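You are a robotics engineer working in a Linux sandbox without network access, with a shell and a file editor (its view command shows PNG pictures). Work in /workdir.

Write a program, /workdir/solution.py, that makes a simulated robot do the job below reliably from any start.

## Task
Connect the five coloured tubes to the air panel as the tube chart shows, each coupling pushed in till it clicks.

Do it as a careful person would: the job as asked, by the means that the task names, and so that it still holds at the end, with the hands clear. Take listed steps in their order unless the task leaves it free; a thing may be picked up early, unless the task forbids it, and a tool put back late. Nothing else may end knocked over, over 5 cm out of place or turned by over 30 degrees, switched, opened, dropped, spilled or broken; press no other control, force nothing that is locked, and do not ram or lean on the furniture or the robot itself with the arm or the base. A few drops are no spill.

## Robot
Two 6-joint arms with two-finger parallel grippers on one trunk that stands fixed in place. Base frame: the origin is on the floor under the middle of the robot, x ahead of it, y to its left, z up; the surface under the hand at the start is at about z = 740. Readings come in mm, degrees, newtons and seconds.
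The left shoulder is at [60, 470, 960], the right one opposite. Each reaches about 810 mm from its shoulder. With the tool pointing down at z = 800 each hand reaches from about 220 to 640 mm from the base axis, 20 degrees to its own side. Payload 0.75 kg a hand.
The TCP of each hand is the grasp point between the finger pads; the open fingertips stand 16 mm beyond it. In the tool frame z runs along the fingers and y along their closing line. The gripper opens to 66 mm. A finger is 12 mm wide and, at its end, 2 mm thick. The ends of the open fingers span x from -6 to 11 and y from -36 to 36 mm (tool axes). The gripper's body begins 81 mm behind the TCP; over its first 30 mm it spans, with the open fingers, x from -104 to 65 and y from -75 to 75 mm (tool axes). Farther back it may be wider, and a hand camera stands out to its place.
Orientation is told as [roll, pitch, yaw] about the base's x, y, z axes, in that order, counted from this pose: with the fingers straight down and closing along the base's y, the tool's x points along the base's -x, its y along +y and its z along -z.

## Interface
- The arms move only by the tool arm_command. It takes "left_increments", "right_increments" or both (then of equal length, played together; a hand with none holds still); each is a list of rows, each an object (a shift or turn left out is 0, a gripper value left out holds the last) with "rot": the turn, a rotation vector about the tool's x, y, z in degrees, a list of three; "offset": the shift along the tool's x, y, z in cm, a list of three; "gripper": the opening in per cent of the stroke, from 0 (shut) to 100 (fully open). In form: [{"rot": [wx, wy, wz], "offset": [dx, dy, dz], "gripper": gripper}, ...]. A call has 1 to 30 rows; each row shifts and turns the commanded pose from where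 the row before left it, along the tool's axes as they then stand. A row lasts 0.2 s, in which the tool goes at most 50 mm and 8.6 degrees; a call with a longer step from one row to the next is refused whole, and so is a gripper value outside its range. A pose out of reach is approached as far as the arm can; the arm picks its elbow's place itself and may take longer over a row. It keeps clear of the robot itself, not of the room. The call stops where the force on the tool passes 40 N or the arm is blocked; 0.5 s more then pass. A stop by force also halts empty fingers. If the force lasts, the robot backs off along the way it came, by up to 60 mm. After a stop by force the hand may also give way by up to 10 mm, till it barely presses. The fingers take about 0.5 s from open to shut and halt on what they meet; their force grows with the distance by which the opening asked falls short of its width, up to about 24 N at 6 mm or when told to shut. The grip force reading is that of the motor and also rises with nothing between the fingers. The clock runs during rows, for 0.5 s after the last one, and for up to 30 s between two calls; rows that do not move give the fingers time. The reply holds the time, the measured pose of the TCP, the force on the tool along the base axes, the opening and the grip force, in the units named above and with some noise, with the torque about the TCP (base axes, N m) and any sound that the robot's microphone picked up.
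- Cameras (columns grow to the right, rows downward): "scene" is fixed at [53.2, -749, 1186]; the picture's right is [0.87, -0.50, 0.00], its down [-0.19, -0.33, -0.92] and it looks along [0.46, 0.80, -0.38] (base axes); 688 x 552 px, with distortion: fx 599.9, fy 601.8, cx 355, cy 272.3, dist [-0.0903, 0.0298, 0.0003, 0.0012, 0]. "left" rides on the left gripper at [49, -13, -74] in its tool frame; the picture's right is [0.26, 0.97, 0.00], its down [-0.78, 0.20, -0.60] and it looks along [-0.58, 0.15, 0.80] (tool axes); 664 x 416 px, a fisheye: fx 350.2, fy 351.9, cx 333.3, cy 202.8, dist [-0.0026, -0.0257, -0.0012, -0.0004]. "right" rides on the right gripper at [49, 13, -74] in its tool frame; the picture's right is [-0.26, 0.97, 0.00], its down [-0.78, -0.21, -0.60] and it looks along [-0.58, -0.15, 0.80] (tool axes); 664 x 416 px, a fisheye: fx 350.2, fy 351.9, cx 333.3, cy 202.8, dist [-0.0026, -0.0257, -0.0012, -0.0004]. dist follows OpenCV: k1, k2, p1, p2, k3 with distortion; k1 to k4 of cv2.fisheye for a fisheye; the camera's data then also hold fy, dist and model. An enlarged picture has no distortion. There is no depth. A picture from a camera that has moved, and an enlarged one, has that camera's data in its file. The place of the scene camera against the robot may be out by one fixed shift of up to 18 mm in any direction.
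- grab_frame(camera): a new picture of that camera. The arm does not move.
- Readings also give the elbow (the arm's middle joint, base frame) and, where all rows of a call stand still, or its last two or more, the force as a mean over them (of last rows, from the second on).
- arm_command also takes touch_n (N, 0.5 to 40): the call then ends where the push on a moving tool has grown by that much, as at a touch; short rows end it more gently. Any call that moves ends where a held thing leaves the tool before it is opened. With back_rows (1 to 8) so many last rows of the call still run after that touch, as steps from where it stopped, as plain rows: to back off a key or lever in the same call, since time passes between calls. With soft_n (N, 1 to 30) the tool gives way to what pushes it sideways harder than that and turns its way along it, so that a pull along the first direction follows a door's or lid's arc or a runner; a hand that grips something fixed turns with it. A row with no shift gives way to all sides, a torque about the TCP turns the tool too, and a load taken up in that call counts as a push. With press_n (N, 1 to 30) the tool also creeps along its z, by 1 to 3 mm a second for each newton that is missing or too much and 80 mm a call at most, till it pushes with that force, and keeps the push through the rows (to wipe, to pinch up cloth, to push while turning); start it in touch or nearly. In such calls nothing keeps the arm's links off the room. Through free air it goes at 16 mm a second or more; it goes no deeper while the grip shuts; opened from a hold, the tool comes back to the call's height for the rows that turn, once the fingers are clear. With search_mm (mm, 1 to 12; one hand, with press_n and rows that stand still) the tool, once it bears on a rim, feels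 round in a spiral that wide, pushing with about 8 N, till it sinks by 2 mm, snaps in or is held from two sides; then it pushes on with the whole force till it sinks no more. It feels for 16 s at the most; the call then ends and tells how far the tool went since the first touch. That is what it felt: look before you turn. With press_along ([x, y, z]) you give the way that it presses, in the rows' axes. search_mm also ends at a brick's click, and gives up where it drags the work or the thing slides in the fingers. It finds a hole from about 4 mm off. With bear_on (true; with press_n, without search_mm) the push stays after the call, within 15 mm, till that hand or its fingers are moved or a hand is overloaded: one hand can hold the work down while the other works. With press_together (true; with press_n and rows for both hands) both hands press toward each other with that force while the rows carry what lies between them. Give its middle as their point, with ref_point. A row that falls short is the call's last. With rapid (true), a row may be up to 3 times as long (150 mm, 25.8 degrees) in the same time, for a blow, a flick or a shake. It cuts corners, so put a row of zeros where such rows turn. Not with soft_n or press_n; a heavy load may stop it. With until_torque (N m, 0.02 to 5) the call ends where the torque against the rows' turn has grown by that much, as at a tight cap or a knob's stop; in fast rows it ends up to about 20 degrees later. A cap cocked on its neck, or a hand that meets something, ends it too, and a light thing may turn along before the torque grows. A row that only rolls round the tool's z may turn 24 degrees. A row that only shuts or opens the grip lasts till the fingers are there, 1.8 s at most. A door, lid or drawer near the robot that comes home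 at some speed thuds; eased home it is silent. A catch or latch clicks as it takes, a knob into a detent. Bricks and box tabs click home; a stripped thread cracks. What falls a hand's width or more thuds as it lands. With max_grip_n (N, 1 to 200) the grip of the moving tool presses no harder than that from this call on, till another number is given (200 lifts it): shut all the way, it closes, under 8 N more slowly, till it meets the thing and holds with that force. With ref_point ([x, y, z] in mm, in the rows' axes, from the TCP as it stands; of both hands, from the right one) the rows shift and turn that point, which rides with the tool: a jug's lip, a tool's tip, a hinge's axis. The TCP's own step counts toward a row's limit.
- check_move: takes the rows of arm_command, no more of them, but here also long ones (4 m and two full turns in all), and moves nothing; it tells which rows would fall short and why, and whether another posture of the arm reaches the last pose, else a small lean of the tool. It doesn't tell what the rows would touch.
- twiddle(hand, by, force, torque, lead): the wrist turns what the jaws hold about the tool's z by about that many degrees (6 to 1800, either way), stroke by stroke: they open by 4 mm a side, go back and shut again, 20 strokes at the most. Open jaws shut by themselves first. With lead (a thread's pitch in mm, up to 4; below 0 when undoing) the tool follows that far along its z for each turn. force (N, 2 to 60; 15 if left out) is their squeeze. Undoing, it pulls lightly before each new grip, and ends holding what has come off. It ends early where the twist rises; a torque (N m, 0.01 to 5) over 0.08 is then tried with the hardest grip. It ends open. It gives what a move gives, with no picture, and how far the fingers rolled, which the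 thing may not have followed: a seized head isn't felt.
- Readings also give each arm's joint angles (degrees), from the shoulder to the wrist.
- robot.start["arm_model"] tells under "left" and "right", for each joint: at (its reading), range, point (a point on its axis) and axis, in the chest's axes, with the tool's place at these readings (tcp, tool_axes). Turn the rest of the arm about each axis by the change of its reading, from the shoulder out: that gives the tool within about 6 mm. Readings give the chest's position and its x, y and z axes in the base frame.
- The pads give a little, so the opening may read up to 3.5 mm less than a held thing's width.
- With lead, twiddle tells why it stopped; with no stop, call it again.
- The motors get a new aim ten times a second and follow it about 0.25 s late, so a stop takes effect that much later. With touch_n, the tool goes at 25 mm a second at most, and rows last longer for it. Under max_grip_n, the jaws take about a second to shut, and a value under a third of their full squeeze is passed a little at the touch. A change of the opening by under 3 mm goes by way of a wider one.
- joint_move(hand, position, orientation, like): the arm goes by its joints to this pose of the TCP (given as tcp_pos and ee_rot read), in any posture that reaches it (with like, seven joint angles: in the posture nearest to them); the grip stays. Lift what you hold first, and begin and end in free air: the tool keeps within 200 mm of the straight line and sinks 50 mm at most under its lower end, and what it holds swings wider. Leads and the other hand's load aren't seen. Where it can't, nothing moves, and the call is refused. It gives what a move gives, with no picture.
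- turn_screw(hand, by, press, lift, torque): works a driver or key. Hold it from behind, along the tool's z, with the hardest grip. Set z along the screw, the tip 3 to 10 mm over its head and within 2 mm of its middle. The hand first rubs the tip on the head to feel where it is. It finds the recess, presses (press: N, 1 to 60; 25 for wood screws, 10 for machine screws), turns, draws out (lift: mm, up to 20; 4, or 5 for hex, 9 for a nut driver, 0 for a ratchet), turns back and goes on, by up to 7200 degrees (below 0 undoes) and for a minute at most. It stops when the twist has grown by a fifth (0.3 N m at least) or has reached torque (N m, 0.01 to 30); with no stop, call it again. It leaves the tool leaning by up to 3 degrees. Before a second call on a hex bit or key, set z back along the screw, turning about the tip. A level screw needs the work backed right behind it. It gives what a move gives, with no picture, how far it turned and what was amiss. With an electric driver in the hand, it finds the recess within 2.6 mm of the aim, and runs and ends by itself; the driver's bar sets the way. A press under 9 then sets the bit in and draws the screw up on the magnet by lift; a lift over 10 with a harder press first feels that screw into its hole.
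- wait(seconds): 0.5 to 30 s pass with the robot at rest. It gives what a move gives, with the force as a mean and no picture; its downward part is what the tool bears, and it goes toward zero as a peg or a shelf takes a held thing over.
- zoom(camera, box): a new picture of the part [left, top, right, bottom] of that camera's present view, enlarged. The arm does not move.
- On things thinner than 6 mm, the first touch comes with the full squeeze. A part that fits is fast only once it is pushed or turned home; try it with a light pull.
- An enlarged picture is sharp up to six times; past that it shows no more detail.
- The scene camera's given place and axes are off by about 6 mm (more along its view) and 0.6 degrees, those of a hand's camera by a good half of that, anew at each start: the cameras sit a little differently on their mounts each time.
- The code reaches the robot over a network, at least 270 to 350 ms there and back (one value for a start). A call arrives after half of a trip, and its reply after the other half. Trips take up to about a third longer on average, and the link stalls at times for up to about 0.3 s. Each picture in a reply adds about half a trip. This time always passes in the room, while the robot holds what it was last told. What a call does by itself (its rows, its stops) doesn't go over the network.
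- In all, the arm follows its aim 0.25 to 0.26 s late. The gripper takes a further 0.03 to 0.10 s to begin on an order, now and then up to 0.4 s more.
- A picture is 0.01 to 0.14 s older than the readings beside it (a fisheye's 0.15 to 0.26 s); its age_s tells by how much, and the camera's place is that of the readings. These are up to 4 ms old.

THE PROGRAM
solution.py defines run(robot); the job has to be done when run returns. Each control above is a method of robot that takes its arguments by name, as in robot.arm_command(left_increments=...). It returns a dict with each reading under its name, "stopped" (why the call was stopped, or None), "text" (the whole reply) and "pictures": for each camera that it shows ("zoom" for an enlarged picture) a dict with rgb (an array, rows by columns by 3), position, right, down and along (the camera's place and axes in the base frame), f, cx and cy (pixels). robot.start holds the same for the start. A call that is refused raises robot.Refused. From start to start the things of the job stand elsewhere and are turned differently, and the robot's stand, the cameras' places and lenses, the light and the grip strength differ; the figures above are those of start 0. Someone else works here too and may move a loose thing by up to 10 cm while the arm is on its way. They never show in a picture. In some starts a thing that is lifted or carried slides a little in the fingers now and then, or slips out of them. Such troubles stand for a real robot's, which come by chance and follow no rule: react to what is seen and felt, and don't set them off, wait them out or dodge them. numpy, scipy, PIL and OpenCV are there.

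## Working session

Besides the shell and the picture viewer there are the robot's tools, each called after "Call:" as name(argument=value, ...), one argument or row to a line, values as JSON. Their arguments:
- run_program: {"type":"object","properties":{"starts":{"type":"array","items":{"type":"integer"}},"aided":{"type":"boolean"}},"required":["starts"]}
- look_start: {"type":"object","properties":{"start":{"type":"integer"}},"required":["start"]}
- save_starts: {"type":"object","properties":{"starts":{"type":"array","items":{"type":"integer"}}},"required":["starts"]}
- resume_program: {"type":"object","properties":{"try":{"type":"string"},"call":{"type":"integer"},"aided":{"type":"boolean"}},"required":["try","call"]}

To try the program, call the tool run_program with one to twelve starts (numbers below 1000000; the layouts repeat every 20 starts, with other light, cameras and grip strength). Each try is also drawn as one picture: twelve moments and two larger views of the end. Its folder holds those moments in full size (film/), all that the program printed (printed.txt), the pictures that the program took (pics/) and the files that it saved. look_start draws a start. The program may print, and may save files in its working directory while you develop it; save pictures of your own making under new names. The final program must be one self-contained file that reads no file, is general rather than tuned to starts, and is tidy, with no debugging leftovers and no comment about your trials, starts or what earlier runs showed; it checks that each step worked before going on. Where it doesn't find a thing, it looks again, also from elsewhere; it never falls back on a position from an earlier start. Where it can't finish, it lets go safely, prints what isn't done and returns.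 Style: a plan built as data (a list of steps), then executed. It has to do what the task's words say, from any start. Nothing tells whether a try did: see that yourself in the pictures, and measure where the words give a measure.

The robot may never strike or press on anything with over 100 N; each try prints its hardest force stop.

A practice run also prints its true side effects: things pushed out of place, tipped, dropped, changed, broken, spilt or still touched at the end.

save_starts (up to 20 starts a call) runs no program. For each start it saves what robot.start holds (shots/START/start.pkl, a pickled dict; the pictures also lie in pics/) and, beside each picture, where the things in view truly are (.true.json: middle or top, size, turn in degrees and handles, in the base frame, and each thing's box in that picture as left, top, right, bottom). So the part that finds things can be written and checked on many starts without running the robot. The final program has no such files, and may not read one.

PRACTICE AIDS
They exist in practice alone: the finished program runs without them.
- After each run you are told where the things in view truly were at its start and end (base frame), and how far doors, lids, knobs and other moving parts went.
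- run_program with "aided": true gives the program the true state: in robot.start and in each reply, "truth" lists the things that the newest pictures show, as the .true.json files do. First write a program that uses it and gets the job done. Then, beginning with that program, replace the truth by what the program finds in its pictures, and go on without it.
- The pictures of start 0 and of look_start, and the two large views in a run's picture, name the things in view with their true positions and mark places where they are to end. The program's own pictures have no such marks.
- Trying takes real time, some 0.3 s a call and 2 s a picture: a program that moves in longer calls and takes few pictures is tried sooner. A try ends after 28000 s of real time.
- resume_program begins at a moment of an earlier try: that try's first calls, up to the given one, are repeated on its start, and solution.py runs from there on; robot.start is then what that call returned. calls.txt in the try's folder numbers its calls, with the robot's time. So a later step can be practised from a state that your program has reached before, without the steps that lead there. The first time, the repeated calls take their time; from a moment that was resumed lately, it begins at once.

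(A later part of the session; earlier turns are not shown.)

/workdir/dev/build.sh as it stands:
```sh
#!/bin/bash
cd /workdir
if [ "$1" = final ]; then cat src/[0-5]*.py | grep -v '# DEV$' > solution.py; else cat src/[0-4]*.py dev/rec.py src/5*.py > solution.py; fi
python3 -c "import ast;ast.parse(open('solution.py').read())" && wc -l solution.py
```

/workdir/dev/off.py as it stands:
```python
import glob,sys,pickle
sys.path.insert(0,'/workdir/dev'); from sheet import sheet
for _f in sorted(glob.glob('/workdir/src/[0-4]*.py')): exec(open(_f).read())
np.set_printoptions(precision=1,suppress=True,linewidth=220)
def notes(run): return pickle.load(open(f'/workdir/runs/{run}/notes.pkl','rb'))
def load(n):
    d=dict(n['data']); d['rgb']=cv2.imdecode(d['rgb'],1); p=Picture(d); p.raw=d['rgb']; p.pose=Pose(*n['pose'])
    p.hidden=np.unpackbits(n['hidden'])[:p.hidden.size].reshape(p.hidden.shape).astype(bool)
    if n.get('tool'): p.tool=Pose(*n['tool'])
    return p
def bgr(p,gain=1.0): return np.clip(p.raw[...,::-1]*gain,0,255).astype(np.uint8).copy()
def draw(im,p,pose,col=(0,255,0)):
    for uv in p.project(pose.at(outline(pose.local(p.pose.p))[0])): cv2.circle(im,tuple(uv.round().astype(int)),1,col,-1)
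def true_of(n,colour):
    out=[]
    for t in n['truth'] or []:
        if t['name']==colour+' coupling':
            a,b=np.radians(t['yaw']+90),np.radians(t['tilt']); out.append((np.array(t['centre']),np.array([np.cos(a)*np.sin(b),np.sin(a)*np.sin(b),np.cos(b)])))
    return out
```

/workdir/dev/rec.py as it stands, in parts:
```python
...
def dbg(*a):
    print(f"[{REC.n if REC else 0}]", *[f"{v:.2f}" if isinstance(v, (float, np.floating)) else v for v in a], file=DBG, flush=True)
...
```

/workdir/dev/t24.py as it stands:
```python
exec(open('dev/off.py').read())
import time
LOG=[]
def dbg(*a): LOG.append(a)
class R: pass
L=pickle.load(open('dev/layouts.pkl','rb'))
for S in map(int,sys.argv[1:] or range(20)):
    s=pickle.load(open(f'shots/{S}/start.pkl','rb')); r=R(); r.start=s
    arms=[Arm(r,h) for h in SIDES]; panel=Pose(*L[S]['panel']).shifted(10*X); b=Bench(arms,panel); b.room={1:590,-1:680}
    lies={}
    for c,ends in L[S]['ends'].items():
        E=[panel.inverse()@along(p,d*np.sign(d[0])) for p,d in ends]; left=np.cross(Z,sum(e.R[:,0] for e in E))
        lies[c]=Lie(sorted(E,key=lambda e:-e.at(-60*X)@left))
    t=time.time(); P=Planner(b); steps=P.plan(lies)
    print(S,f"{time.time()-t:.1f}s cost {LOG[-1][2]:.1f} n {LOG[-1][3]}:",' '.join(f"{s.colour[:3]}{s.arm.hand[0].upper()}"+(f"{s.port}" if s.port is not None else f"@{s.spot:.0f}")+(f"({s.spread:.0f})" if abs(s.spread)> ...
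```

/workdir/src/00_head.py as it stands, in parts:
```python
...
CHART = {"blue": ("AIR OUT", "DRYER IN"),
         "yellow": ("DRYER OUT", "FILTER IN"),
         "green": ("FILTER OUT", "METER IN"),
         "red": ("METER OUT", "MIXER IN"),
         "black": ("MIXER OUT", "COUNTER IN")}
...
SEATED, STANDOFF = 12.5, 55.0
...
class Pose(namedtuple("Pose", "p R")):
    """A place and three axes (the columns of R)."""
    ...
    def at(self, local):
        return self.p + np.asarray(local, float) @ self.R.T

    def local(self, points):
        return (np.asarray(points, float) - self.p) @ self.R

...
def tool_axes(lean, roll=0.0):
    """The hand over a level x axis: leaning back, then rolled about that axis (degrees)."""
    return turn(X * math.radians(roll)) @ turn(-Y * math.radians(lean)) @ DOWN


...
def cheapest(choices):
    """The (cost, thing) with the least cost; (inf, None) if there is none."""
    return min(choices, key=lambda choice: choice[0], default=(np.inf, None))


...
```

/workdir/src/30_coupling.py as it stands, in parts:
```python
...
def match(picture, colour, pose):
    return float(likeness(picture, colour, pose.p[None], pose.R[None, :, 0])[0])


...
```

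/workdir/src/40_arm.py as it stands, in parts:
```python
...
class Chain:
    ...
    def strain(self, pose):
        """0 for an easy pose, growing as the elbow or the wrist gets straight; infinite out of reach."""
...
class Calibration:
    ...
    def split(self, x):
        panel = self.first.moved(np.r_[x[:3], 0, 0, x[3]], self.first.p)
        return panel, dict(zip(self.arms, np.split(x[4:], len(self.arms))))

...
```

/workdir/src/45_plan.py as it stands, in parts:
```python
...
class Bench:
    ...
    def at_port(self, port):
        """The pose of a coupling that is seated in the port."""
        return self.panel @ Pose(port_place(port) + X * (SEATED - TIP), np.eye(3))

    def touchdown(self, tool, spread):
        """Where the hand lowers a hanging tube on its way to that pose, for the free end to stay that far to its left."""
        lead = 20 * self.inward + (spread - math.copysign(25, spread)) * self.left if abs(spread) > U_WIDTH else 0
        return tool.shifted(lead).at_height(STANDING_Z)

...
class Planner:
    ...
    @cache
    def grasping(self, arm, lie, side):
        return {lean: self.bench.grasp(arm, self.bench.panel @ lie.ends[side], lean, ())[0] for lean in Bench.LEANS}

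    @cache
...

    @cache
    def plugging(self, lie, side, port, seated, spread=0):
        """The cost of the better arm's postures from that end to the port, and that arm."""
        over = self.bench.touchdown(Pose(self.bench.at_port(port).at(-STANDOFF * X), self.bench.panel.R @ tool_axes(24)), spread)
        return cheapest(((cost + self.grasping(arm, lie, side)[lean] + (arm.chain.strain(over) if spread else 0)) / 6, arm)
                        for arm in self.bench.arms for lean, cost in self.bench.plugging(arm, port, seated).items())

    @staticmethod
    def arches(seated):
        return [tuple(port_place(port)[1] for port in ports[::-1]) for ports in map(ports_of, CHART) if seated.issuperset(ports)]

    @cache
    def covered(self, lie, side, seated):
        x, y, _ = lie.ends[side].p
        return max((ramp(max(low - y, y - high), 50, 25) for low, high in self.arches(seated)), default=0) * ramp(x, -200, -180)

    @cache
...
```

```bash
cd /workdir; python3 - <<'E'
p='src/45_plan.py'; s=open(p).read()
a=s.index('        over = self.bench.touchdown('); b=s.index('    @staticmethod\n    def arches')
s=s[:a]+'''        return cheapest(((cost + self.grasping(arm, lie, side)[lean] + self.lowering(arm, port, spread)) / 6, arm)
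                        for arm in self.bench.arms for lean, cost in self.bench.plugging(arm, port, seated).items())

'''+s[b:]
s=s.replace('''    @cache
    def plugging(self, lie, side''','''    @cache
    def lowering(self, arm, port, spread):
        tool = Pose(self.bench.at_port(port).at(-STANDOFF * X), self.bench.panel.R @ tool_axes(24))
        return arm.chain.strain(self.bench.touchdown(tool, spread)) if spread else 0.0

    @cache
    def plugging(self, lie, side''')
s=s.replace('''    @cache
    def grasping(self, arm, lie, side):
''','''    @cache
    def grasping(self, arm, lie, side):
''')
open(p,'w').write(s)
E
python3 dev/t24.py 6 11 7; dev/build.sh
```

```text
6 3.1s cost 10.0 n 219: bluL2 bluL0 blaL@20 redR@-280 blaR@-520 yelL1(-125) yelL3 greL4 greR7 redR5(-165) redR8 blaR6(-165) blaR9
11 2.4s cost 7.8 n 26: bluL0(-125) bluL2 blaR@-520 yelL1(-125) yelL3 greL4 greR7 redR5(-165) redR8 blaR6(-165) blaR9
7 3.2s cost 9.6 n 183: yelR@-520 redR5 redR8 blaR6(-165) blaR9 greL@100 greR7(165) greR4 bluL@400 yelR3 yelL1 bluL2(125) bluL0
1740 solution.py
```

Call:
run_program(
  starts=[0,9,19],
  aided=true,
)

```text
start 0: the program ran to its end; ended at 1065 s after 656 calls; force stops 0; side effects: none; picture: runs/015_start0/film.png
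truly, at the start (base frame, mm): blue tube middle [387.0, 95.0, 744.0]; blue coupling middle [491.0, 128.0, 748.0], turned -94.0 degrees; blue coupling middle [485.0, 48.0, 748.0], turned -94.0 degrees; yellow tube middle [300.0, -130.0, 745.0]; yellow coupling middle [383.0, -56.0, 748.0], turned -70.0 degrees; yellow coupling middle [409.0, -136.0, 749.0], turned -72.0 degrees; green tube middle [402.0, 328.0, 744.0]; green coupling middle [509.0, 308.0, 748.0], turned -122.0 degrees; green coupling middle [466.0, 240.0, 748.0], turned -122.0 degrees; red tube middle [333.0, -274.0, 744.0]; red coupling middle [440.0, -295.0, 748.0], turned -123.0 degrees; red coupling middle [397.0, -362.0, 748.0], turned -123.0 degrees; black tube middle [394.0, -121.0, 744.0]; black coupling middle [497.0, -86.0, 748.0], turned -93.0 degrees; black coupling middle [494.0, -166.0, 748.0], turned -93.0 degrees
truly, at the end (base frame, mm): blue tube middle [438.0, 141.0, 770.0]; blue coupling middle [538.0, 197.0, 780.0], turned -89.0 degrees; blue coupling middle [538.0, 87.0, 780.0], turned -89.0 degrees; yellow tube middle [438.0, 87.0, 768.0]; yellow coupling middle [537.0, 142.0, 780.0], turned -90.0 degrees; yellow coupling middle [538.0, 32.0, 780.0], turned -90.0 degrees; green tube middle [443.0, -105.0, 765.0]; green coupling middle [538.0, -23.0, 780.0], turned -88.0 degrees; green coupling middle [538.0, -187.0, 780.0], turned -91.0 degrees; red tube middle [443.0, -160.0, 767.0]; red coupling middle [538.0, -78.0, 780.0], turned -89.0 degrees; red coupling middle [538.0, -242.0, 780.0], turned -91.0 degrees; black tube middle [442.0, -216.0, 770.0]; black coupling middle [538.0, -133.0, 780.0], turned -88.0 degrees; black coupling middle [537.0, -297.0, 780.0],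 turned -91.0 degrees
yellow tube: clicked into DRYER OUT
yellow tube: clicked into FILTER IN
blue tube: clicked into AIR OUT
blue tube: clicked into DRYER IN
green tube: clicked into METER IN
green tube: clicked into FILTER OUT
red tube: clicked into MIXER IN
red tube: another tube is in the fingers' way
red tube: clicked into METER OUT
black tube: clicked into MIXER OUT
black tube: clicked into COUNTER IN
green tube: has come loose from METER IN
green tube: another tube is in the fingers' way
green tube: the right arm stopped: stopped in row 2 (right hand): the held thing left the tool; the commanded pose is now the measured one
green tube: another tube is in the fingers' way
green tube: the fingers did not close on the right thing
green tube: clicked into METER IN
All five tubes are connected.

start 9: the program ran to its end; ended at 1219 s after 788 calls; force stops 0; side effects: none; picture: runs/015_start9/film.png
truly, at the start (base frame, mm): blue tube middle [372.0, 97.0, 744.0]; blue coupling middle [479.0, 119.0, 748.0], turned -99.0 degrees; blue coupling middle [466.0, 40.0, 748.0], turned -99.0 degrees; yellow tube middle [355.0, -250.0, 744.0]; yellow coupling middle [460.0, -218.0, 748.0], turned -94.0 degrees; yellow coupling middle [454.0, -298.0, 748.0], turned -94.0 degrees; green tube middle [445.0, 296.0, 744.0]; green coupling middle [553.0, 280.0, 748.0], turned -120.0 degrees; green coupling middle [513.0, 211.0, 748.0], turned -120.0 degrees; red tube middle [369.0, -488.0, 744.0]; red coupling middle [438.0, -404.0, 748.0], turned -61.0 degrees; red coupling middle [477.0, -474.0, 748.0], turned -61.0 degrees; black tube middle [398.0, -133.0, 744.0]; black coupling middle [502.0, -101.0, 748.0], turned -95.0 degrees; black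 coupling middle [495.0, -181.0, 748.0], turned -95.0 degrees
truly, at the end (base frame, mm): blue tube middle [438.0, 91.0, 771.0]; blue coupling middle [537.0, 147.0, 781.0], turned -89.0 degrees; blue coupling middle [538.0, 38.0, 780.0], turned -90.0 degrees; yellow tube middle [438.0, 37.0, 769.0]; yellow coupling middle [538.0, 93.0, 780.0], turned -90.0 degrees; yellow coupling middle [538.0, -18.0, 780.0], turned -90.0 degrees; green tube middle [444.0, -159.0, 763.0]; green coupling middle [538.0, -73.0, 780.0], turned -88.0 degrees; green coupling middle [538.0, -237.0, 780.0], turned -91.0 degrees; red tube middle [432.0, -243.0, 763.0]; red coupling middle [525.0, -196.0, 748.0], turned -90.0 degrees; red coupling middle [538.0, -292.0, 780.0], turned -92.0 degrees; black tube middle [420.0, -216.0, 754.0]; black coupling middle [538.0, -182.0, 779.0], turned -90.0 degrees; black coupling middle [484.0, -317.0, 748.0], turned -125.0 degrees
green tube: clicked into METER IN
green tube: clicked into FILTER OUT
yellow tube: clicked into DRYER OUT
yellow tube: clicked into FILTER IN
blue tube: clicked into AIR OUT
blue tube: clicked into DRYER IN
red tube: clicked into MIXER IN
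red tube: another tube is in the fingers' way
red tube: clicked into METER OUT
black tube: clicked into MIXER OUT
black tube: the coupling is not where it seemed to be
black tube: the coupling is not where it seemed to be
black tube: the hand has no room at the coupling
black tube: the tube offers no hold
black tube: the hand has no room at the coupling
black tube: the tube offers no hold
black tube: the hand has no room at the coupling
black tube: the hand has no room at the coupling
black tube: the tube offers no hold
black tube: the hand has no room at the coupling
black tube: the tube offers no hold
black tube: the hand has no room at the coupling
green tube: has come loose from METER IN
green tube: the fingers did not close on the right thing
green tube: the hand has no room at the coupling
green tube: clicked into METER IN
Not done: black tube to COUNTER IN

start 19: the program ran to its end; ended at 1413 s after 886 calls; force stops 0; side effects: none; picture: runs/015_start19/film.png
truly, at the start (base frame, mm): blue tube middle [299.0, 187.0, 744.0]; blue coupling middle [403.0, 221.0, 748.0], turned -93.0 degrees; blue coupling middle [398.0, 141.0, 748.0], turned -93.0 degrees; yellow tube middle [295.0, -173.0, 744.0]; yellow coupling middle [366.0, -105.0, 748.0], turned -67.0 degrees; yellow coupling middle [381.0, -121.0, 748.0], turned -39.0 degrees; green tube middle [346.0, 338.0, 744.0]; green coupling middle [439.0, 394.0, 748.0], turned -81.0 degrees; green coupling middle [452.0, 315.0, 748.0], turned -81.0 degrees; red tube middle [338.0, -280.0, 744.0]; red coupling middle [443.0, -266.0, 748.0], turned -105.0 degrees; red coupling middle [431.0, -338.0, 748.0], turned -101.0 degrees; black tube middle [333.0, -21.0, 744.0]; black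 coupling middle [425.0, 37.0, 748.0], turned -80.0 degrees; black coupling middle [439.0, -42.0, 748.0], turned -80.0 degrees; tube chart middle [731.0, -78.0, 903.0], turned -89.0 degrees
truly, at the end (base frame, mm): blue tube middle [388.0, 193.0, 768.0]; blue coupling middle [488.0, 247.0, 780.0], turned -89.0 degrees; blue coupling middle [488.0, 138.0, 780.0], turned -91.0 degrees; yellow tube middle [388.0, 138.0, 771.0]; yellow coupling middle [488.0, 192.0, 780.0], turned -90.0 degrees; yellow coupling middle [488.0, 82.0, 780.0], turned -90.0 degrees; green tube middle [360.0, -1.0, 755.0]; green coupling middle [488.0, 27.0, 780.0], turned -90.0 degrees; green coupling middle [394.0, -120.0, 748.0], turned -141.0 degrees; red tube middle [359.0, -46.0, 756.0]; red coupling middle [488.0, -27.0, 779.0], turned -92.0 degrees; red coupling middle [401.0, -153.0, 748.0], turned -134.0 degrees; black tube middle [393.0, -166.0, 778.0]; black coupling middle [487.0, -83.0, 779.0], turned -90.0 degrees; black coupling middle [488.0, -247.0, 780.0], turned -91.0 degrees; red cassette middle [350.0, -750.0, 756.0], turned -110.0 degrees
blue tube: clicked into AIR OUT
blue tube: clicked into DRYER IN
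yellow tube: clicked into DRYER OUT
yellow tube: clicked into FILTER IN
green tube: clicked into FILTER OUT
green tube: clicked into METER IN
red tube: clicked into MIXER IN
red tube: another tube is in the fingers' way
red tube: clicked into METER OUT
black tube: clicked into MIXER OUT
black tube: another tube is in the fingers' way
black tube: clicked into COUNTER IN
red tube: has come loose from METER OUT
green tube: has come loose from METER IN
green tube: the fingers did not close on the right thing
green tube: another tube is in the fingers' way
green tube: another tube is in the fingers' way
green tube: another tube is in the fingers' way
green tube: another tube is in the fingers' way
green tube: another tube is in the fingers' way
red tube: the coupling is not where it seemed to be
red tube: the coupling is not where it seemed to be
red tube: no loose end was found
red tube: the hand has no room at the coupling
red tube: the hand has no room at the coupling
red tube: the tube offers no hold
red tube: no loose end was found
Not done: green tube to METER IN, red tube to METER OUT
```

```bash
cd /workdir; ls runs | tail -3
```

```text
015_start0
015_start19
015_start9
```

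```bash
cd /workdir; cat > dev/hist.py <<'E'
# history of the true seating of couplings, and the main events
exec(open('dev/off.py').read())
import re
run=sys.argv[1]; N=notes(run); lines=open(f'runs/{run}/dbg.txt').read().split('\n')
pat=sys.argv[2] if len(sys.argv)>2 else 'MOVE|SETBACK'
ev=[(int(re.match(r'\[(\d+)\]',l).group(1)),1,l[:170]) for l in lines if re.match(r'\[(\d+)\]',l) and re.search(pat,l)]
panel=Pose(*pickle.load(open(f'runs/{run}/panel.pkl','rb')))
state={}
for n in N:
    for c in CHART:
        T=[panel.local(p) for p,d in true_of(n,c)]
        if len(T)<2: continue
        s=tuple(sorted((int(round(4.5-t[1]/55)),round(t[0]/1.5)) for t in T if t[0]>-30 and t[2]>34 and t[2]<44))
        if s!=state.get(c,()): ev.append((n['n'],0,f"[{n['n']}]      TRUTH {c} "+' '.join(str(t.round()) for t in T)))
        state[c]=s
for e in sorted(ev): print(e[2])
E
for s in 0 9 19; do grep "real time" runs/015_start$s/dbg.txt; done; python3 dev/hist.py 015_start0 'MOVE|SETBACK|PLAN|GAP|room' | cut -c1-150
```

```text
[656] real time 1065.96 cpu 52.68 seated [0, 1, 2, 3, 4, 5, 6, 7, 8, 9]
[788] real time 1192.08 cpu 77.76 seated [0, 1, 2, 3, 4, 5, 6, 7, 8]
[886] real time 1272.43 cpu 77.49 seated [0, 1, 2, 3, 4, 5, 6, 9]
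[31]   room {1: 592.0, -1: 718.0}
[38]   room {1: 610.0, -1: 718.0}
[38] MOVE black right [ -57.2 -115.6    6.5] -3 port None spot -520.00 spread 80.00
[38] PLAN blaR@-520 bluL@440 yelL1 yelL3 greL@-20 bluL2(125) bluL0 greR7 greR4 redR5(-165) redR8 blaR6(-165) blaR9
[41]   room {1: 610.0, -1: 718.0}
[62]   room {1: 610.0, -1: 718.0}
[69] MOVE blue left [-64.   97.9   6.6] -4 port None spot 440.00 spread 80.00
[69] PLAN bluL@440 yelL1 yelL3 greL@-20 bluL2(125) bluL0 greR7 greR4 redR5(-165) redR8 blaR6(-165) blaR9
[71]   room {1: 610.0, -1: 718.0}
[91]   room {1: 610.0, -1: 718.0}
[96] MOVE yellow left [-172.    -9.     9.7] 16 port 1 spot None spread -80.00
[96] PLAN yelL1 yelL3 greL@-20 bluL2(125) bluL0 greR7 greR4 redR5(-165) redR8 blaR6(-165) blaR9
[135]      TRUTH yellow [-18. 196.  39.] [-61.  78.   7.]
[135] MOVE yellow left [-56.6  75.2   9.2] -25 port 3 spot None spread 0
[172]      TRUTH yellow [-18. 196.  39.] [-16.  86.  39.]
[172]   room {1: 610.0, -1: 718.0}
[179]   room {1: 610.0, -1: 718.0}
[179] MOVE green left [-37.  358.1   5.6] -31 port None spot -20.00 spread -80.00
[179] PLAN greL@-20 bluL2(125) bluL0 greR7 greR4 redR5(-165) redR8 blaR6(-165) blaR9
[200]   room {1: 610.0, -1: 718.0}
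[205]   room {1: 610.0, -1: 718.0}
[205] MOVE blue left [-128.   365.5    8.3] -22 port 2 spot None spread 125.00
[205] PLAN bluL2(125) bluL0 greR7 greR4 redR5(-165) redR8 blaR6(-165) blaR9
[246]      TRUTH blue [-58. 255.   7.] [-16. 141.  39.]
[246] MOVE blue left [-51.9 251.8   6.8] 22 port 0 spot None spread 0
[285]      TRUTH blue [-17. 251.  39.] [-16. 141.  39.]
[285] MOVE green right [-95.9 -84.5   5.3] -10 port 7 spot None spread 80.00
[285] PLAN greR7 greR4 redR5(-165) redR8 blaR6(-165) blaR9
[327]      TRUTH green [-67. -12.   7.] [ -15. -133.   39.]
[327] MOVE green right [-62.7 -15.6   5.6] 28 port 4 spot None spread 0
[366]      TRUTH green [-16.  31.  39.] [ -15. -133.   39.]
[366]   room {1: 610.0, -1: 718.0}
[366] MOVE red right [-109.5 -241.3    7.8] -31 port 5 spot None spread -165.00
[366] PLAN redR5(-165) redR8 blaR6(-165) blaR9
[406]      TRUTH red [-16. -24.  39.] [ -42. -125.    7.]
[410] MOVE red right [ -39.7 -128.5    7.8] -14 port 8 spot None spread 0
[414] SETBACK another tube is in the fingers' way
[417] MOVE red right [ -39.5 -126.4    7.9] -10 port 8 spot None spread 0
[433]      TRUTH green [-16.  31.  39.] [ -88. -171.    7.]
[433] MOVE red right [ -81.6 -151.6    8.8] -38 port 8 spot None spread 0
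[473]      TRUTH red [-16. -24.  39.] [ -15. -188.   39.]
[473]   room {1: 610.0, -1: 718.0}
[473] MOVE black right [ -98.9 -448.7    6. ] 14 port 6 spot None spread -165.00
[473] PLAN blaR6(-165) blaR9
[513]      TRUTH black [-16. -78.  39.] [ -88. -223.    7.]
[513] MOVE black right [ -84.9 -225.     4.9] -42 port 9 spot None spread 0
[551]      TRUTH black [-16. -79.  39.] [ -16. -243.   39.]
[551] GAP 8 red -0.40 share 0.75 match 0.92 fix (array([0.4, 0.6, 0.4]), (185, 40, 48)) err [ 3.6 -3.5  1.2] 1 pitch 1 head -1
[551] GAP 9 black 0.23 share 0.96 match 0.78 fix (array([0.4, 0.6, 0.4]), (185, 40, 48)) err [ 3.8 -4.2  0.7] 1 pitch 0 head -1
[553] GAP 6 black -0.47 share 0.78 match 0.86 fix (array([0.5, 0.6, 0.5]), (212, 59, 32)) err [ 4.1 -3.3  0.7] 1 pitch 1 head 0
[553] GAP 7 green -0.00 share 0.00 match 0.05 fix (array([0.5, 0.6, 0.5]), (212, 59, 32)) err [102.4  45.   17.8] 66 pitch 0 head 0
[555] GAP 7 green -0.00 share 0.00 match 0.05 fix (array([0.3, 0.9, 0.3]), (236, 71, 43)) err [102.4  45.   17.8] 66 pitch 0 head 0
[557] GAP 7 green -0.00 share 0.00 match 0.05 fix (array([0.6, 1.1, 0.6]), (211, 67, 34)) err [102.4  45.   17.8] 66 pitch 0 head 0
[559] GAP 4 green 0.13 share 0.95 match 0.93 fix (array([0.8, 0.8, 0.6]), (213, 54, 32)) err [ 3.8 -3.7  0.6] 0 pitch 0 head 2
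[559] GAP 5 red 0.15 share 0.75 match 0.90 fix (array([0.8, 0.8, 0.6]), (213, 54, 32)) err [ 3.6 -3.3  1.2] 1 pitch -1 head 1
[563] GAP 2 blue -0.67 share 0.94 match 0.97 fix (array([ 0.3,  0.4, -0.1]), (225, 48, 64)) err [ 5.  -3.   1.1] 0 pitch 0 head 1
[563] GAP 3 yellow 0.60 share 0.65 match 0.71 fix (array([ 0.3,  0.4, -0.1]), (225, 48, 64)) err [ 3.6 -3.2  1.1] 2 pitch -2 head -1
[566] GAP 0 blue -0.80 share 0.95 match 0.94 fix (array([ 0. ,  1.2, -0.4]), (186, 37, 48)) err [ 5.5 -2.8  0.8] 1 pitch 0 head 0
[566] GAP 1 yellow 1.02 share 0.74 match 0.84 fix (array([ 0. ,  1.2, -0.4]), (186, 37, 48)) err [ 4.5 -3.1  1.1] 2 pitch -2 head 0
[570] MOVE green right [-106.3 -188.8    8.3] -68 port 7 spot None spread 0
[574] SETBACK another tube is in the fingers' way
[577] MOVE green right [-106.7 -185.3    8.5] -68 port 7 spot None spread 0
[586] SETBACK the right arm stopped: stopped in row 2 (right hand): the held thing left the tool; the commanded pose is now the measured one
[592] MOVE green right [-107.1 -186.8    8.5] -69 port 7 spot None spread 0
[596] SETBACK another tube is in the fingers' way
[599] MOVE green right [-107.  -186.6    8.6] -70 port 7 spot None spread 0
[607] SETBACK the fingers did not close on the right thing
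[613] MOVE green right [-116.8 -189.1    7.5] -75 port 7 spot None spread 0
```

```bash
cd /workdir; ls; ls runs | tail -20; wc -l src/*.py; cat dev/build.sh; cat dev/hist.py
```

```text
dbg.txt
dev
pics
runs
shots
solution.py
src
start0
v
002_start0
003_start0
004_start0
004_start7
005_start3
006_start3
007_start0
007_start15
007_start2
008_start0
009_start0
010_start0
011_start0
012_start0
013_start0
014_start0
015_start0
015_start19
015_start9
  170 src/00_head.py
  127 src/10_picture.py
  135 src/20_panel.py
  225 src/30_coupling.py
  296 src/40_arm.py
  249 src/45_plan.py
  482 src/50_job.py
 1684 total
#!/bin/bash
cd /workdir
if [ "$1" = final ]; then cat src/[0-5]*.py | grep -v '# DEV$' > solution.py; else cat src/[0-4]*.py dev/rec.py src/5*.py > solution.py; fi
python3 -c "import ast;ast.parse(open('solution.py').read())" && wc -l solution.py
# history of the true seating of couplings, and the main events
exec(open('dev/off.py').read())
import re
run=sys.argv[1]; N=notes(run); lines=open(f'runs/{run}/dbg.txt').read().split('\n')
pat=sys.argv[2] if len(sys.argv)>2 else 'MOVE|SETBACK'
ev=[(int(re.match(r'\[(\d+)\]',l).group(1)),1,l[:170]) for l in lines if re.match(r'\[(\d+)\]',l) and re.search(pat,l)]
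panel=Pose(*pickle.load(open(f'runs/{run}/panel.pkl','rb')))
state={}
for n in N:
    for c in CHART:
        T=[panel.local(p) for p,d in true_of(n,c)]
        if len(T)<2: continue
        s=tuple(sorted((int(round(4.5-t[1]/55)),round(t[0]/1.5)) for t in T if t[0]>-30 and t[2]>34 and t[2]<44))
        if s!=state.get(c,()): ev.append((n['n'],0,f"[{n['n']}]      TRUTH {c} "+' '.join(str(t.round()) for t in T)))
        state[c]=s
for e in sorted(ev): print(e[2])
```

```bash
cd /workdir; cat src/00_head.py src/45_plan.py
```

```text
"""Connect the five coloured tubes to the air panel as its tube chart shows.

The panel is found in the pictures and then serves as a calibration target for both arms and
their cameras. Each coupling is found on the table, gripped by its body, measured in the
fingers, lined up with its port and pushed in till it clicks. Lengths are in mm.
"""
import heapq
import math
from collections import Counter, namedtuple
from functools import cache, cached_property
from itertools import count, product

import cv2
import numpy as np
from scipy.spatial.transform import Rotation

# The panel's modules with their ports, from left to right, and the tube chart.
MODULES = [("DRYER", "IN", "OUT"), ("AIR", "OUT"), ("FILTER", "IN", "OUT"),
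           ("MIXER", "IN", "OUT"), ("METER", "IN", "OUT"), ("COUNTER", "IN")]
CHART = {"blue": ("AIR OUT", "DRYER IN"),
         "yellow": ("DRYER OUT", "FILTER IN"),
         "green": ("FILTER OUT", "METER IN"),
         "red": ("METER OUT", "MIXER IN"),
         "black": ("MIXER OUT", "COUNTER IN")}
PORTS = [f"{name} {way}" for name, *ways in MODULES for way in ways]

# The panel's own frame: origin on the table under the middle of its front, x into it, y left.
TABLE_Z = 740.0
PORT_PITCH, PORT_HEIGHT, RING_OUTER, RING_INNER = 55.0, 40.0, 10.4, 5.45
PANEL_HEIGHT, PANEL_DEPTH, PANEL_HALF = 68.2, 100.0, 296.0
BORDERS = PORT_PITCH * (len(PORTS) / 2 - np.cumsum([0] + [len(m) - 1 for m in MODULES]))
FRAME_GAP, FRAME_HEIGHTS, FRAME_ON_TOP, NAME_STRIP = 2.3, (19.4, 63.6), 4.0, (25.0, 47.2)

# A coupling along its axis, from its middle toward its nose: (from, radius, to, radius, coloured).
TIP, SHOULDER, BODY_RADIUS = 24.5, 11.5, 7.9
PROFILE = [(-60.0, 3.0, -24.5, 3.0, True), (-24.5, 4.1, -16.5, 4.75, False),
           (-16.5, 5.85, -13.3, BODY_RADIUS, True), (-13.3, BODY_RADIUS, 11.0, BODY_RADIUS, True),
           (11.0, BODY_RADIUS, SHOULDER, 7.4, True), (SHOULDER, 4.0, TIP, 4.0, False)]
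SEATED, STANDOFF = 12.5, 55.0
# A tube springs into a U of this width. The hue and chroma of the coloured ones:
U_WIDTH = 80.0
TINTS = {"red": (2.0, 0.58), "yellow": (49.0, 0.62), "green": (132.0, 0.42), "blue": (219.0, 0.6)}

# A finger in the tool's axes, from its tip back: (z, front x, back x, inner y, outer y beside the opening).
FINGER = np.array([(16, -0.5, 9.5, 0, 1.5), (-32, -21, 22, 4.5, 21), (-46, -27, 28, 5.5, 21), (-60, -27, 28, 6, 21)])
PAD = np.array([4.3, 0.0, 8.0])
STROKE, NARROW = 66.0, 26.0
SIDES = {"left": 1, "right": -1}
# Heights of the hand: to carry a tethered end, to pass over the panel, and with a whole tube
# hanging from it, where its free end stands on the table and where it clears everything.
TETHERED_Z, CLEAR_Z, STANDING_Z, HANGING_Z = 815.0, 880.0, 975.0, 1070.0
X, Y, Z = np.eye(3)
DOWN = np.diag([-1.0, 1.0, -1.0])


class Setback(Exception):
    """A step did not work out; it may be tried anew."""


# ---------------------------------------------------------------- geometry

def unit(v):
    return v / (np.linalg.norm(v, axis=-1, keepdims=True) + 1e-12)


def turn(vector):
    return cv2.Rodrigues(np.asarray(vector, float))[0]


def turn_of(matrix):
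    return Rotation.from_matrix(matrix).as_rotvec()


def level(angle):
    return np.array([math.cos(angle), math.sin(angle), 0.0])


def heading(axis):
    return math.atan2(axis[1], axis[0])


class Pose(namedtuple("Pose", "p R")):
    """A place and three axes (the columns of R)."""

    def __matmul__(self, other):
        return Pose(self.at(other.p), self.R @ other.R)

    def at(self, local):
        return self.p + np.asarray(local, float) @ self.R.T

    def local(self, points):
        return (np.asarray(points, float) - self.p) @ self.R

    def inverse(self):
        return Pose(-self.p @ self.R, self.R.T)

    def shifted(self, by):
        return Pose(self.p + by, self.R)

    def at_height(self, z):
        return Pose(np.r_[self.p[:2], z], self.R)

    def moved(self, twist, pivot):
        R = turn(twist[3:])
        return Pose(pivot + R @ (self.p - pivot) + twist[:3], R @ self.R)

    def angle_to(self, other):
        return float(np.linalg.norm(turn_of(other.R @ self.R.T)))

    def toward(self, other, share):
        return Pose(self.p + share * (other.p - self.p), turn(share * turn_of(other.R @ self.R.T)) @ self.R)


def along(place, axis):
    """The pose whose x runs along the axis and whose y is level."""
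    left = unit(np.cross(Z, axis))
    return Pose(np.asarray(place, float), np.array([axis, left, np.cross(axis, left)]).T)


def tool_axes(lean, roll=0.0):
    """The hand over a level x axis: leaning back, then rolled about that axis (degrees)."""
    return turn(X * math.radians(roll)) @ turn(-Y * math.radians(lean)) @ DOWN


def ports_of(colour):
    return sorted(PORTS.index(name) for name in CHART[colour])


def colour_of(port):
    return next(colour for colour in CHART if port in ports_of(colour))


def port_place(port):
    return np.array([0.0, ((len(PORTS) - 1) / 2 - port) * PORT_PITCH, PORT_HEIGHT])


def cheapest(choices):
    """The (cost, thing) with the least cost; (inf, None) if there is none."""
    return min(choices, key=lambda choice: choice[0], default=(np.inf, None))


def lattice(*ranges):
    """All combinations of the values, one to a row."""
    return np.stack(np.meshgrid(*ranges, indexing="ij"), -1).reshape(-1, len(ranges)).astype(float)


def finger_at(z):
    return [np.interp(-z, -FINGER[:, 0], column) for column in FINGER.T[1:]]


def intrusion(points, opening):
    """How deep points (tool axes) lie within the hand's outline; below 0 they are clear of it."""
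    x, y, z = points.T
    front, back, _, outer = finger_at(z)
    front, back = np.where(z < -82, -112, front), np.where(z < -60, 62, back)
    half = np.where(z < -60, 75, opening / 2 + outer)
    return np.min([x - front, back - x, half - np.abs(y), FINGER[0, 0] - z], axis=0)


def fit(misses, x, sigma, weight=1.0, softs=(8, 4, 2, 2)):
    """Robust least squares with a prior of that spread about zero; gives x, its information, the misses."""
    prior = np.diag(1 / np.asarray(sigma, float) ** 2)
    for soft in softs:
        r = misses(x)
        J = np.array([(misses(x + d) - r) / d.max() for d in np.diag(sigma) / 100]).T
        w = weight / (1 + (r / soft) ** 2)
        information = J.T @ (J * w[:, None]) + prior
        x = x - np.linalg.solve(information, J.T @ (w * r) + prior @ x)
    return x, information, misses(x)


# ---------------------------------------------------------------- postures and the plan

class Bench:
    """What stands fixed on the table, and the postures that the hands can take among it."""

    LEANS, LOOSE_LEANS, ROLLS = range(12, 37, 4), range(-16, 37, 6), range(-30, 31, 3)
    GRIP_AT = -3.5

    def __init__(self, arms, panel):
        self.arms, self.panel, self.seated = arms, panel, frozenset()
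        self.inward, self.left = panel.R.T[:2]
        self.room = {1: 2 * PANEL_HALF, -1: 2 * PANEL_HALF}
        across = np.linspace(-PANEL_HALF, PANEL_HALF, 60)
        self.casing = np.vstack([lattice([0], across, np.linspace(8, PANEL_HEIGHT, 6)),
                                 lattice([25], across, [PANEL_HEIGHT]), lattice([50, 75, PANEL_DEPTH], across, [92]),
                                 lattice(np.arange(10, PANEL_DEPTH, 10), across[[0, -1]], np.linspace(8, PANEL_HEIGHT, 6))])

    def at_port(self, port):
        """The pose of a coupling that is seated in the port."""
        return self.panel @ Pose(port_place(port) + X * (SEATED - TIP), np.eye(3))

    def touchdown(self, tool, spread):
        """Where the hand lowers a hanging tube on its way to that pose, for the free end to stay that far to its left."""
        lead = 20 * self.inward + (spread - math.copysign(25, spread)) * self.left if abs(spread) > U_WIDTH else 0
        return tool.shifted(lead).at_height(STANDING_Z)

    def cost(self, arm, tool, opening, seated):
        """How awkward that pose of the hand is; infinite if it is out of reach or would collide."""
        cost = arm.chain.strain(tool)
        if cost == np.inf or tool.R[2, 2] > -0.7 or self.inward @ tool.R[:, 0] > 0.3:
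            return np.inf
        hand = self.panel.inverse() @ tool
        hard, soft = intrusion(hand.local(self.casing), opening).max(), -np.inf
        for port in seated:
            depths = intrusion(hand.local(port_place(port) - np.arange(4, 80, 8)[:, None] * X), opening)
            hard, soft = max(hard, depths[:4].max() + BODY_RADIUS - 2), max(soft, depths[4:].max() + 3)
        return np.inf if hard > 0 else cost + 2 * ramp(hard, -4, 0) + 3 * ramp(soft, 0, 16)

    def grasp(self, arm, frame, lean, seated, at=GRIP_AT):
        """The best pose in which to close on the frame's x axis, with that lean: (cost, pose)."""
        choices = []
        tips = lattice(FINGER[0, 1:3], (-NARROW / 2, NARROW / 2), FINGER[:1, 0])
        for roll in (0, -5, 5, -10, 10):
            R = frame.R @ tool_axes(lean, roll)
            tool = Pose(frame.at(X * at) - R @ PAD, R)
            sunk = max(0, TABLE_Z + 0.7 - tool.at(tips)[:, 2].min())
            tool = tool.shifted(R[:, 2] * sunk / min(R[2, 2], -0.1))
            choices.append((self.cost(arm, tool, NARROW, seated) + (roll / 7) ** 2, tool))
            if choices[0][0] < 0.5:
                break
        return cheapest(choices)

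    def loose_grasps(self, arm, frame, seated):
        """Grasps that only serve to move a thing, from either side: (cost, pose)."""
        sides = (frame, frame @ Pose(np.zeros(3), turn(Z * math.pi)))
        grasps = [(self.grasp(arm, side, lean, seated), lean) for side in sides for lean in self.LOOSE_LEANS]
        return [(cost + ((lean - 20) / 20) ** 2, tool) for (cost, tool), lean in grasps]

    def hold(self, arm, frame, held, seated):
        """The best roll about the coupling's axis for holding it at the frame: (cost, the frame so rolled)."""
        choices = []
        for roll in self.ROLLS:
            rolled = frame @ Pose(np.zeros(3), turn(X * math.radians(roll)))
            tool = rolled @ held.inverse()
            cost = self.cost(arm, tool, 2 * BODY_RADIUS, seated) + arm.chain.strain(tool.shifted(-40 * frame.R[:, 0]))
            choices.append((cost + (roll / 22) ** 2, rolled))
        return cheapest(choices)

    def nominal(self, lean):
        """How a coupling is meant to sit in the fingers."""
        axis = X @ tool_axes(lean)
        return in_fingers(PAD + 2 * Z - self.GRIP_AT * axis, axis)

    def plugging(self, arm, port, seated):
        """The cost of each lean with which that arm can plug into the port."""
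        return self.plugging_beside(arm, port, seated & {port - 1, port + 1})

    @cache
    def plugging_beside(self, arm, port, neighbours):
        costs = {lean: self.hold(arm, self.at_port(port), self.nominal(lean), neighbours)[0] for lean in self.LEANS}
        return {lean: cost + ((lean - 24) / 12) ** 2 for lean, cost in costs.items() if cost < np.inf}


# One move of a coupling: to a port, or else to a spot (y) on the table. spread: how far to the
# left of it the tube's other end is to come down; 0 if that is plugged in.
Step = namedtuple("Step", "colour arm end port spot spread")


class Lie:
    """How a tube lies: its loose couplings from left to right (panel frame), and how doubtful each is."""

    def __init__(self, ends, doubts=(0, 0)):
        self.ends, self.doubts = ends, doubts
        a, d = ends[0], ends[-1]
        b, c = (end.at(X * (0.32 * np.linalg.norm(a.p - d.p) - 240)) for end in (a, d))
        t = np.linspace(0, 1, 60)[:, None]
        self.points = (1 - t) ** 3 * a.p + 3 * t * (1 - t) * ((1 - t) * b + t * c) + t ** 3 * d.p
        self.span = (self.points[:, 1].min(), self.points[:, 1].max())


class Planner:
    """Finds the cheapest list of steps; one pick costs 1.

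    A connected tube arches over the table, and a hand that reaches under it may tear it out.
    So loose tubes are laid aside first where need be, and free ends land clear of the arches."""

    SPOT_X, SPOTS = -95.0, np.arange(-520.0, 521, 20)
    SPREADS = (U_WIDTH, 125.0, 165.0)
    # The stretch that a tube sweeps as it is laid down, from its middle: on the hand's side and the other.
    SWEEP = (65.0, 105.0)

    def __init__(self, bench):
        self.bench = bench
        self.laid = [Lie([along([self.SPOT_X, y + side * U_WIDTH / 2, BODY_RADIUS], X) for side in (1, -1)]) for y in self.SPOTS]

    @cache
    def landing(self, port, spread):
        """How the free end comes to lie when the other is plugged into the port."""
        extra = abs(spread) - U_WIDTH
        place = [-60 - 0.55 * extra, port_place(port)[1] + spread, BODY_RADIUS]
        return Lie([along(place, level(math.copysign(math.radians(0.55 * extra), spread)))])

    @cache
    def grasping(self, arm, lie, side):
        return {lean: self.bench.grasp(arm, self.bench.panel @ lie.ends[side], lean, ())[0] for lean in Bench.LEANS}

    @cache
    def moving(self, arm, lie, side):
        return cheapest(self.bench.loose_grasps(arm, self.bench.panel @ lie.ends[side], ()))[0] / 6

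    @cache
    def lowering(self, arm, port, spread):
        tool = Pose(self.bench.at_port(port).at(-STANDOFF * X), self.bench.panel.R @ tool_axes(24))
        return arm.chain.strain(self.bench.touchdown(tool, spread)) if spread else 0.0

    @cache
    def plugging(self, lie, side, port, seated, spread=0):
        """The cost of the better arm's postures from that end to the port, and that arm."""
        return cheapest(((cost + self.grasping(arm, lie, side)[lean] + self.lowering(arm, port, spread)) / 6, arm)
                        for arm in self.bench.arms for lean, cost in self.bench.plugging(arm, port, seated).items())

    @staticmethod
    def arches(seated):
        return [tuple(port_place(port)[1] for port in ports[::-1]) for ports in map(ports_of, CHART) if seated.issuperset(ports)]

    @cache
    def covered(self, lie, side, seated):
        x, y, _ = lie.ends[side].p
        return max((ramp(max(low - y, y - high), 50, 25) for low, high in self.arches(seated)), default=0) * ramp(x, -200, -180)

    @cache
    def crowded(self, lie, side, other):
        return ramp(np.linalg.norm(other.points - lie.ends[side].p, axis=1).min(), 34, 14)

    def swept(self, spots, side):
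        return spots - self.SWEEP[1 - side], spots + self.SWEEP[side]

    def has_room(self, spots, side):
        low, high = self.swept(spots, side)
        return (low > 55 - self.bench.room[-1]) & (high < self.bench.room[1] - 55)

    @cache
    def overlap(self, side, span):
        low, high = self.swept(self.SPOTS, side)
        return ramp(np.maximum(span[0] - high, low - span[1]), 10, -45)

    @cache
    def laying(self, arm, side, seated):
        """The cost of each spot for that arm, but for the loose tubes."""
        reach = np.array([min(self.grasping(arm, lie, side).values()) for lie in self.laid])
        return reach / 6 + sum(5 * self.overlap(side, span) for span in self.arches(seated))

    @cache
    def picking(self, lie, side, seated):
        return 1 + lie.doubts[side] + 3 * self.covered(lie, side, seated) + 0.2 * self.covered(lie, side - 1, seated)

    @cache
    def connections(self, colour, lie, seated):
        """The ways to connect the tube from where it lies, were no other in the way: (cost, side, free end's y, steps)."""
        ways, ports = [], ports_of(colour)
        for side, spread in product((0, 1), self.SPREADS) if len(lie.ends) == 2 else ():
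            first, second, spread = ports[side], ports[1 - side], spread * (2 * side - 1)
            free = self.landing(first, spread)
            there, arm = self.plugging(lie, side, first, seated, spread)
            onward, taker = self.plugging(free, 0, second, seated | {first})
            cost = self.picking(lie, side, seated) + there + onward + 4 * self.covered(free, 0, seated) + (abs(spread) - U_WIDTH) / 400
            if cost < np.inf:
                ways.append((cost, side, free.ends[0].p[1], [Step(colour, arm, self.bench.panel @ lie.ends[side], first, None, spread),
                                                             Step(colour, taker, self.bench.panel @ free.ends[0], second, None, 0)]))
        return ways

    @cache
    def from_spots(self, colour, seated):
        return np.array([cheapest(self.connections(colour, lie, seated))[0] for lie in self.laid])

    @cache
    def outlook(self, colour, lie, seated):
        """The least that the tube can still cost."""
        moved = min(self.picking(lie, side, seated) for side in range(len(lie.ends))) + self.from_spots(colour, seated).min()
        return min(cheapest(self.connections(colour, lie, seated))[0], moved, 12)

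    def options(self, colour, lies, seated):
        """What can be done with that tube next: (cost, steps, how it then lies or None once it is connected)."""
        lie, others = lies[colour], [other for name, other in lies.items() if name != colour]
        crowded = [0.4 * sum(self.crowded(lie, side, other) for other in others) for side in range(len(lie.ends))]
        for cost, side, y, steps in self.connections(colour, lie, seated):
            in_the_way = sum(ramp(max(other.span[0] - y, y - other.span[1]), 45, 15) for other in others)
            yield cost + crowded[side] + 1.3 * in_the_way, steps, None
        moves, costs = list(product(range(len(lie.ends)), self.bench.arms)), []
        for side, arm in moves:
            spots = self.laying(arm, side, seated) + sum(1.2 * self.overlap(side, other.span) for other in others)
            spots = np.where(self.has_room(self.SPOTS, side) & (spots < 2), spots, np.inf)
            costs.append(self.picking(lie, side, seated) + crowded[side] + self.moving(arm, lie, side) + spots)
        costs = np.array(costs)
        worth = costs.min(0) + self.from_spots(colour, seated) - np.abs(self.SPOTS) / 5000
        for stretch in np.array_split(np.arange(len(self.SPOTS)), 7):
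            k = stretch[worth[stretch].argmin()]
            if worth[k] < np.inf:
                side, arm = moves[costs[:, k].argmin()]
                step = Step(colour, arm, self.bench.panel @ lie.ends[side], None, self.SPOTS[k], U_WIDTH * (2 * side - 1))
                yield costs[:, k].min(), [step], self.laid[k]

    def plan(self, lies):
        """The steps that connect these wholly loose tubes, or as many of them as can be (A* search)."""
        ticket, seen, best = count(), set(), (len(lies), [])
        queue = [(0.0, next(ticket), 0.0, [], lies, self.bench.seated)]
        while queue and best[0] and len(seen) < 6000:
            _, _, cost, steps, left, seated = heapq.heappop(queue)
            if tuple(left.items()) in seen:
                continue
            seen.add(tuple(left.items()))
            if len(left) < best[0]:
                best = (len(left), steps)
                if not left: dbg("    plan", best[0], cost, len(seen))  # DEV
            for colour in left:
                for extra, more, lie in self.options(colour, left, seated):
                    after = {**left, colour: lie} if lie else {name: other for name, other in left.items() if name != colour}
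                    taken = seated if lie else seated.union(ports_of(colour))
                    promise = cost + extra + 1.1 * sum(self.outlook(*item, taken) for item in after.items())
                    heapq.heappush(queue, (promise, next(ticket), cost + extra, steps + more, after, taken))
        return best[1]

    def finish(self, colour, lie):
        """The step that plugs in the loose end of a tube whose other end is seated."""
        port, = set(ports_of(colour)) - self.bench.seated
        end = self.bench.panel @ lie.ends[0]
        arm = self.plugging(lie, 0, port, self.bench.seated)[1]
        return [Step(colour, arm or max(self.bench.arms, key=lambda arm: arm.side * end.p[1]), end, port, None, 0)]
```

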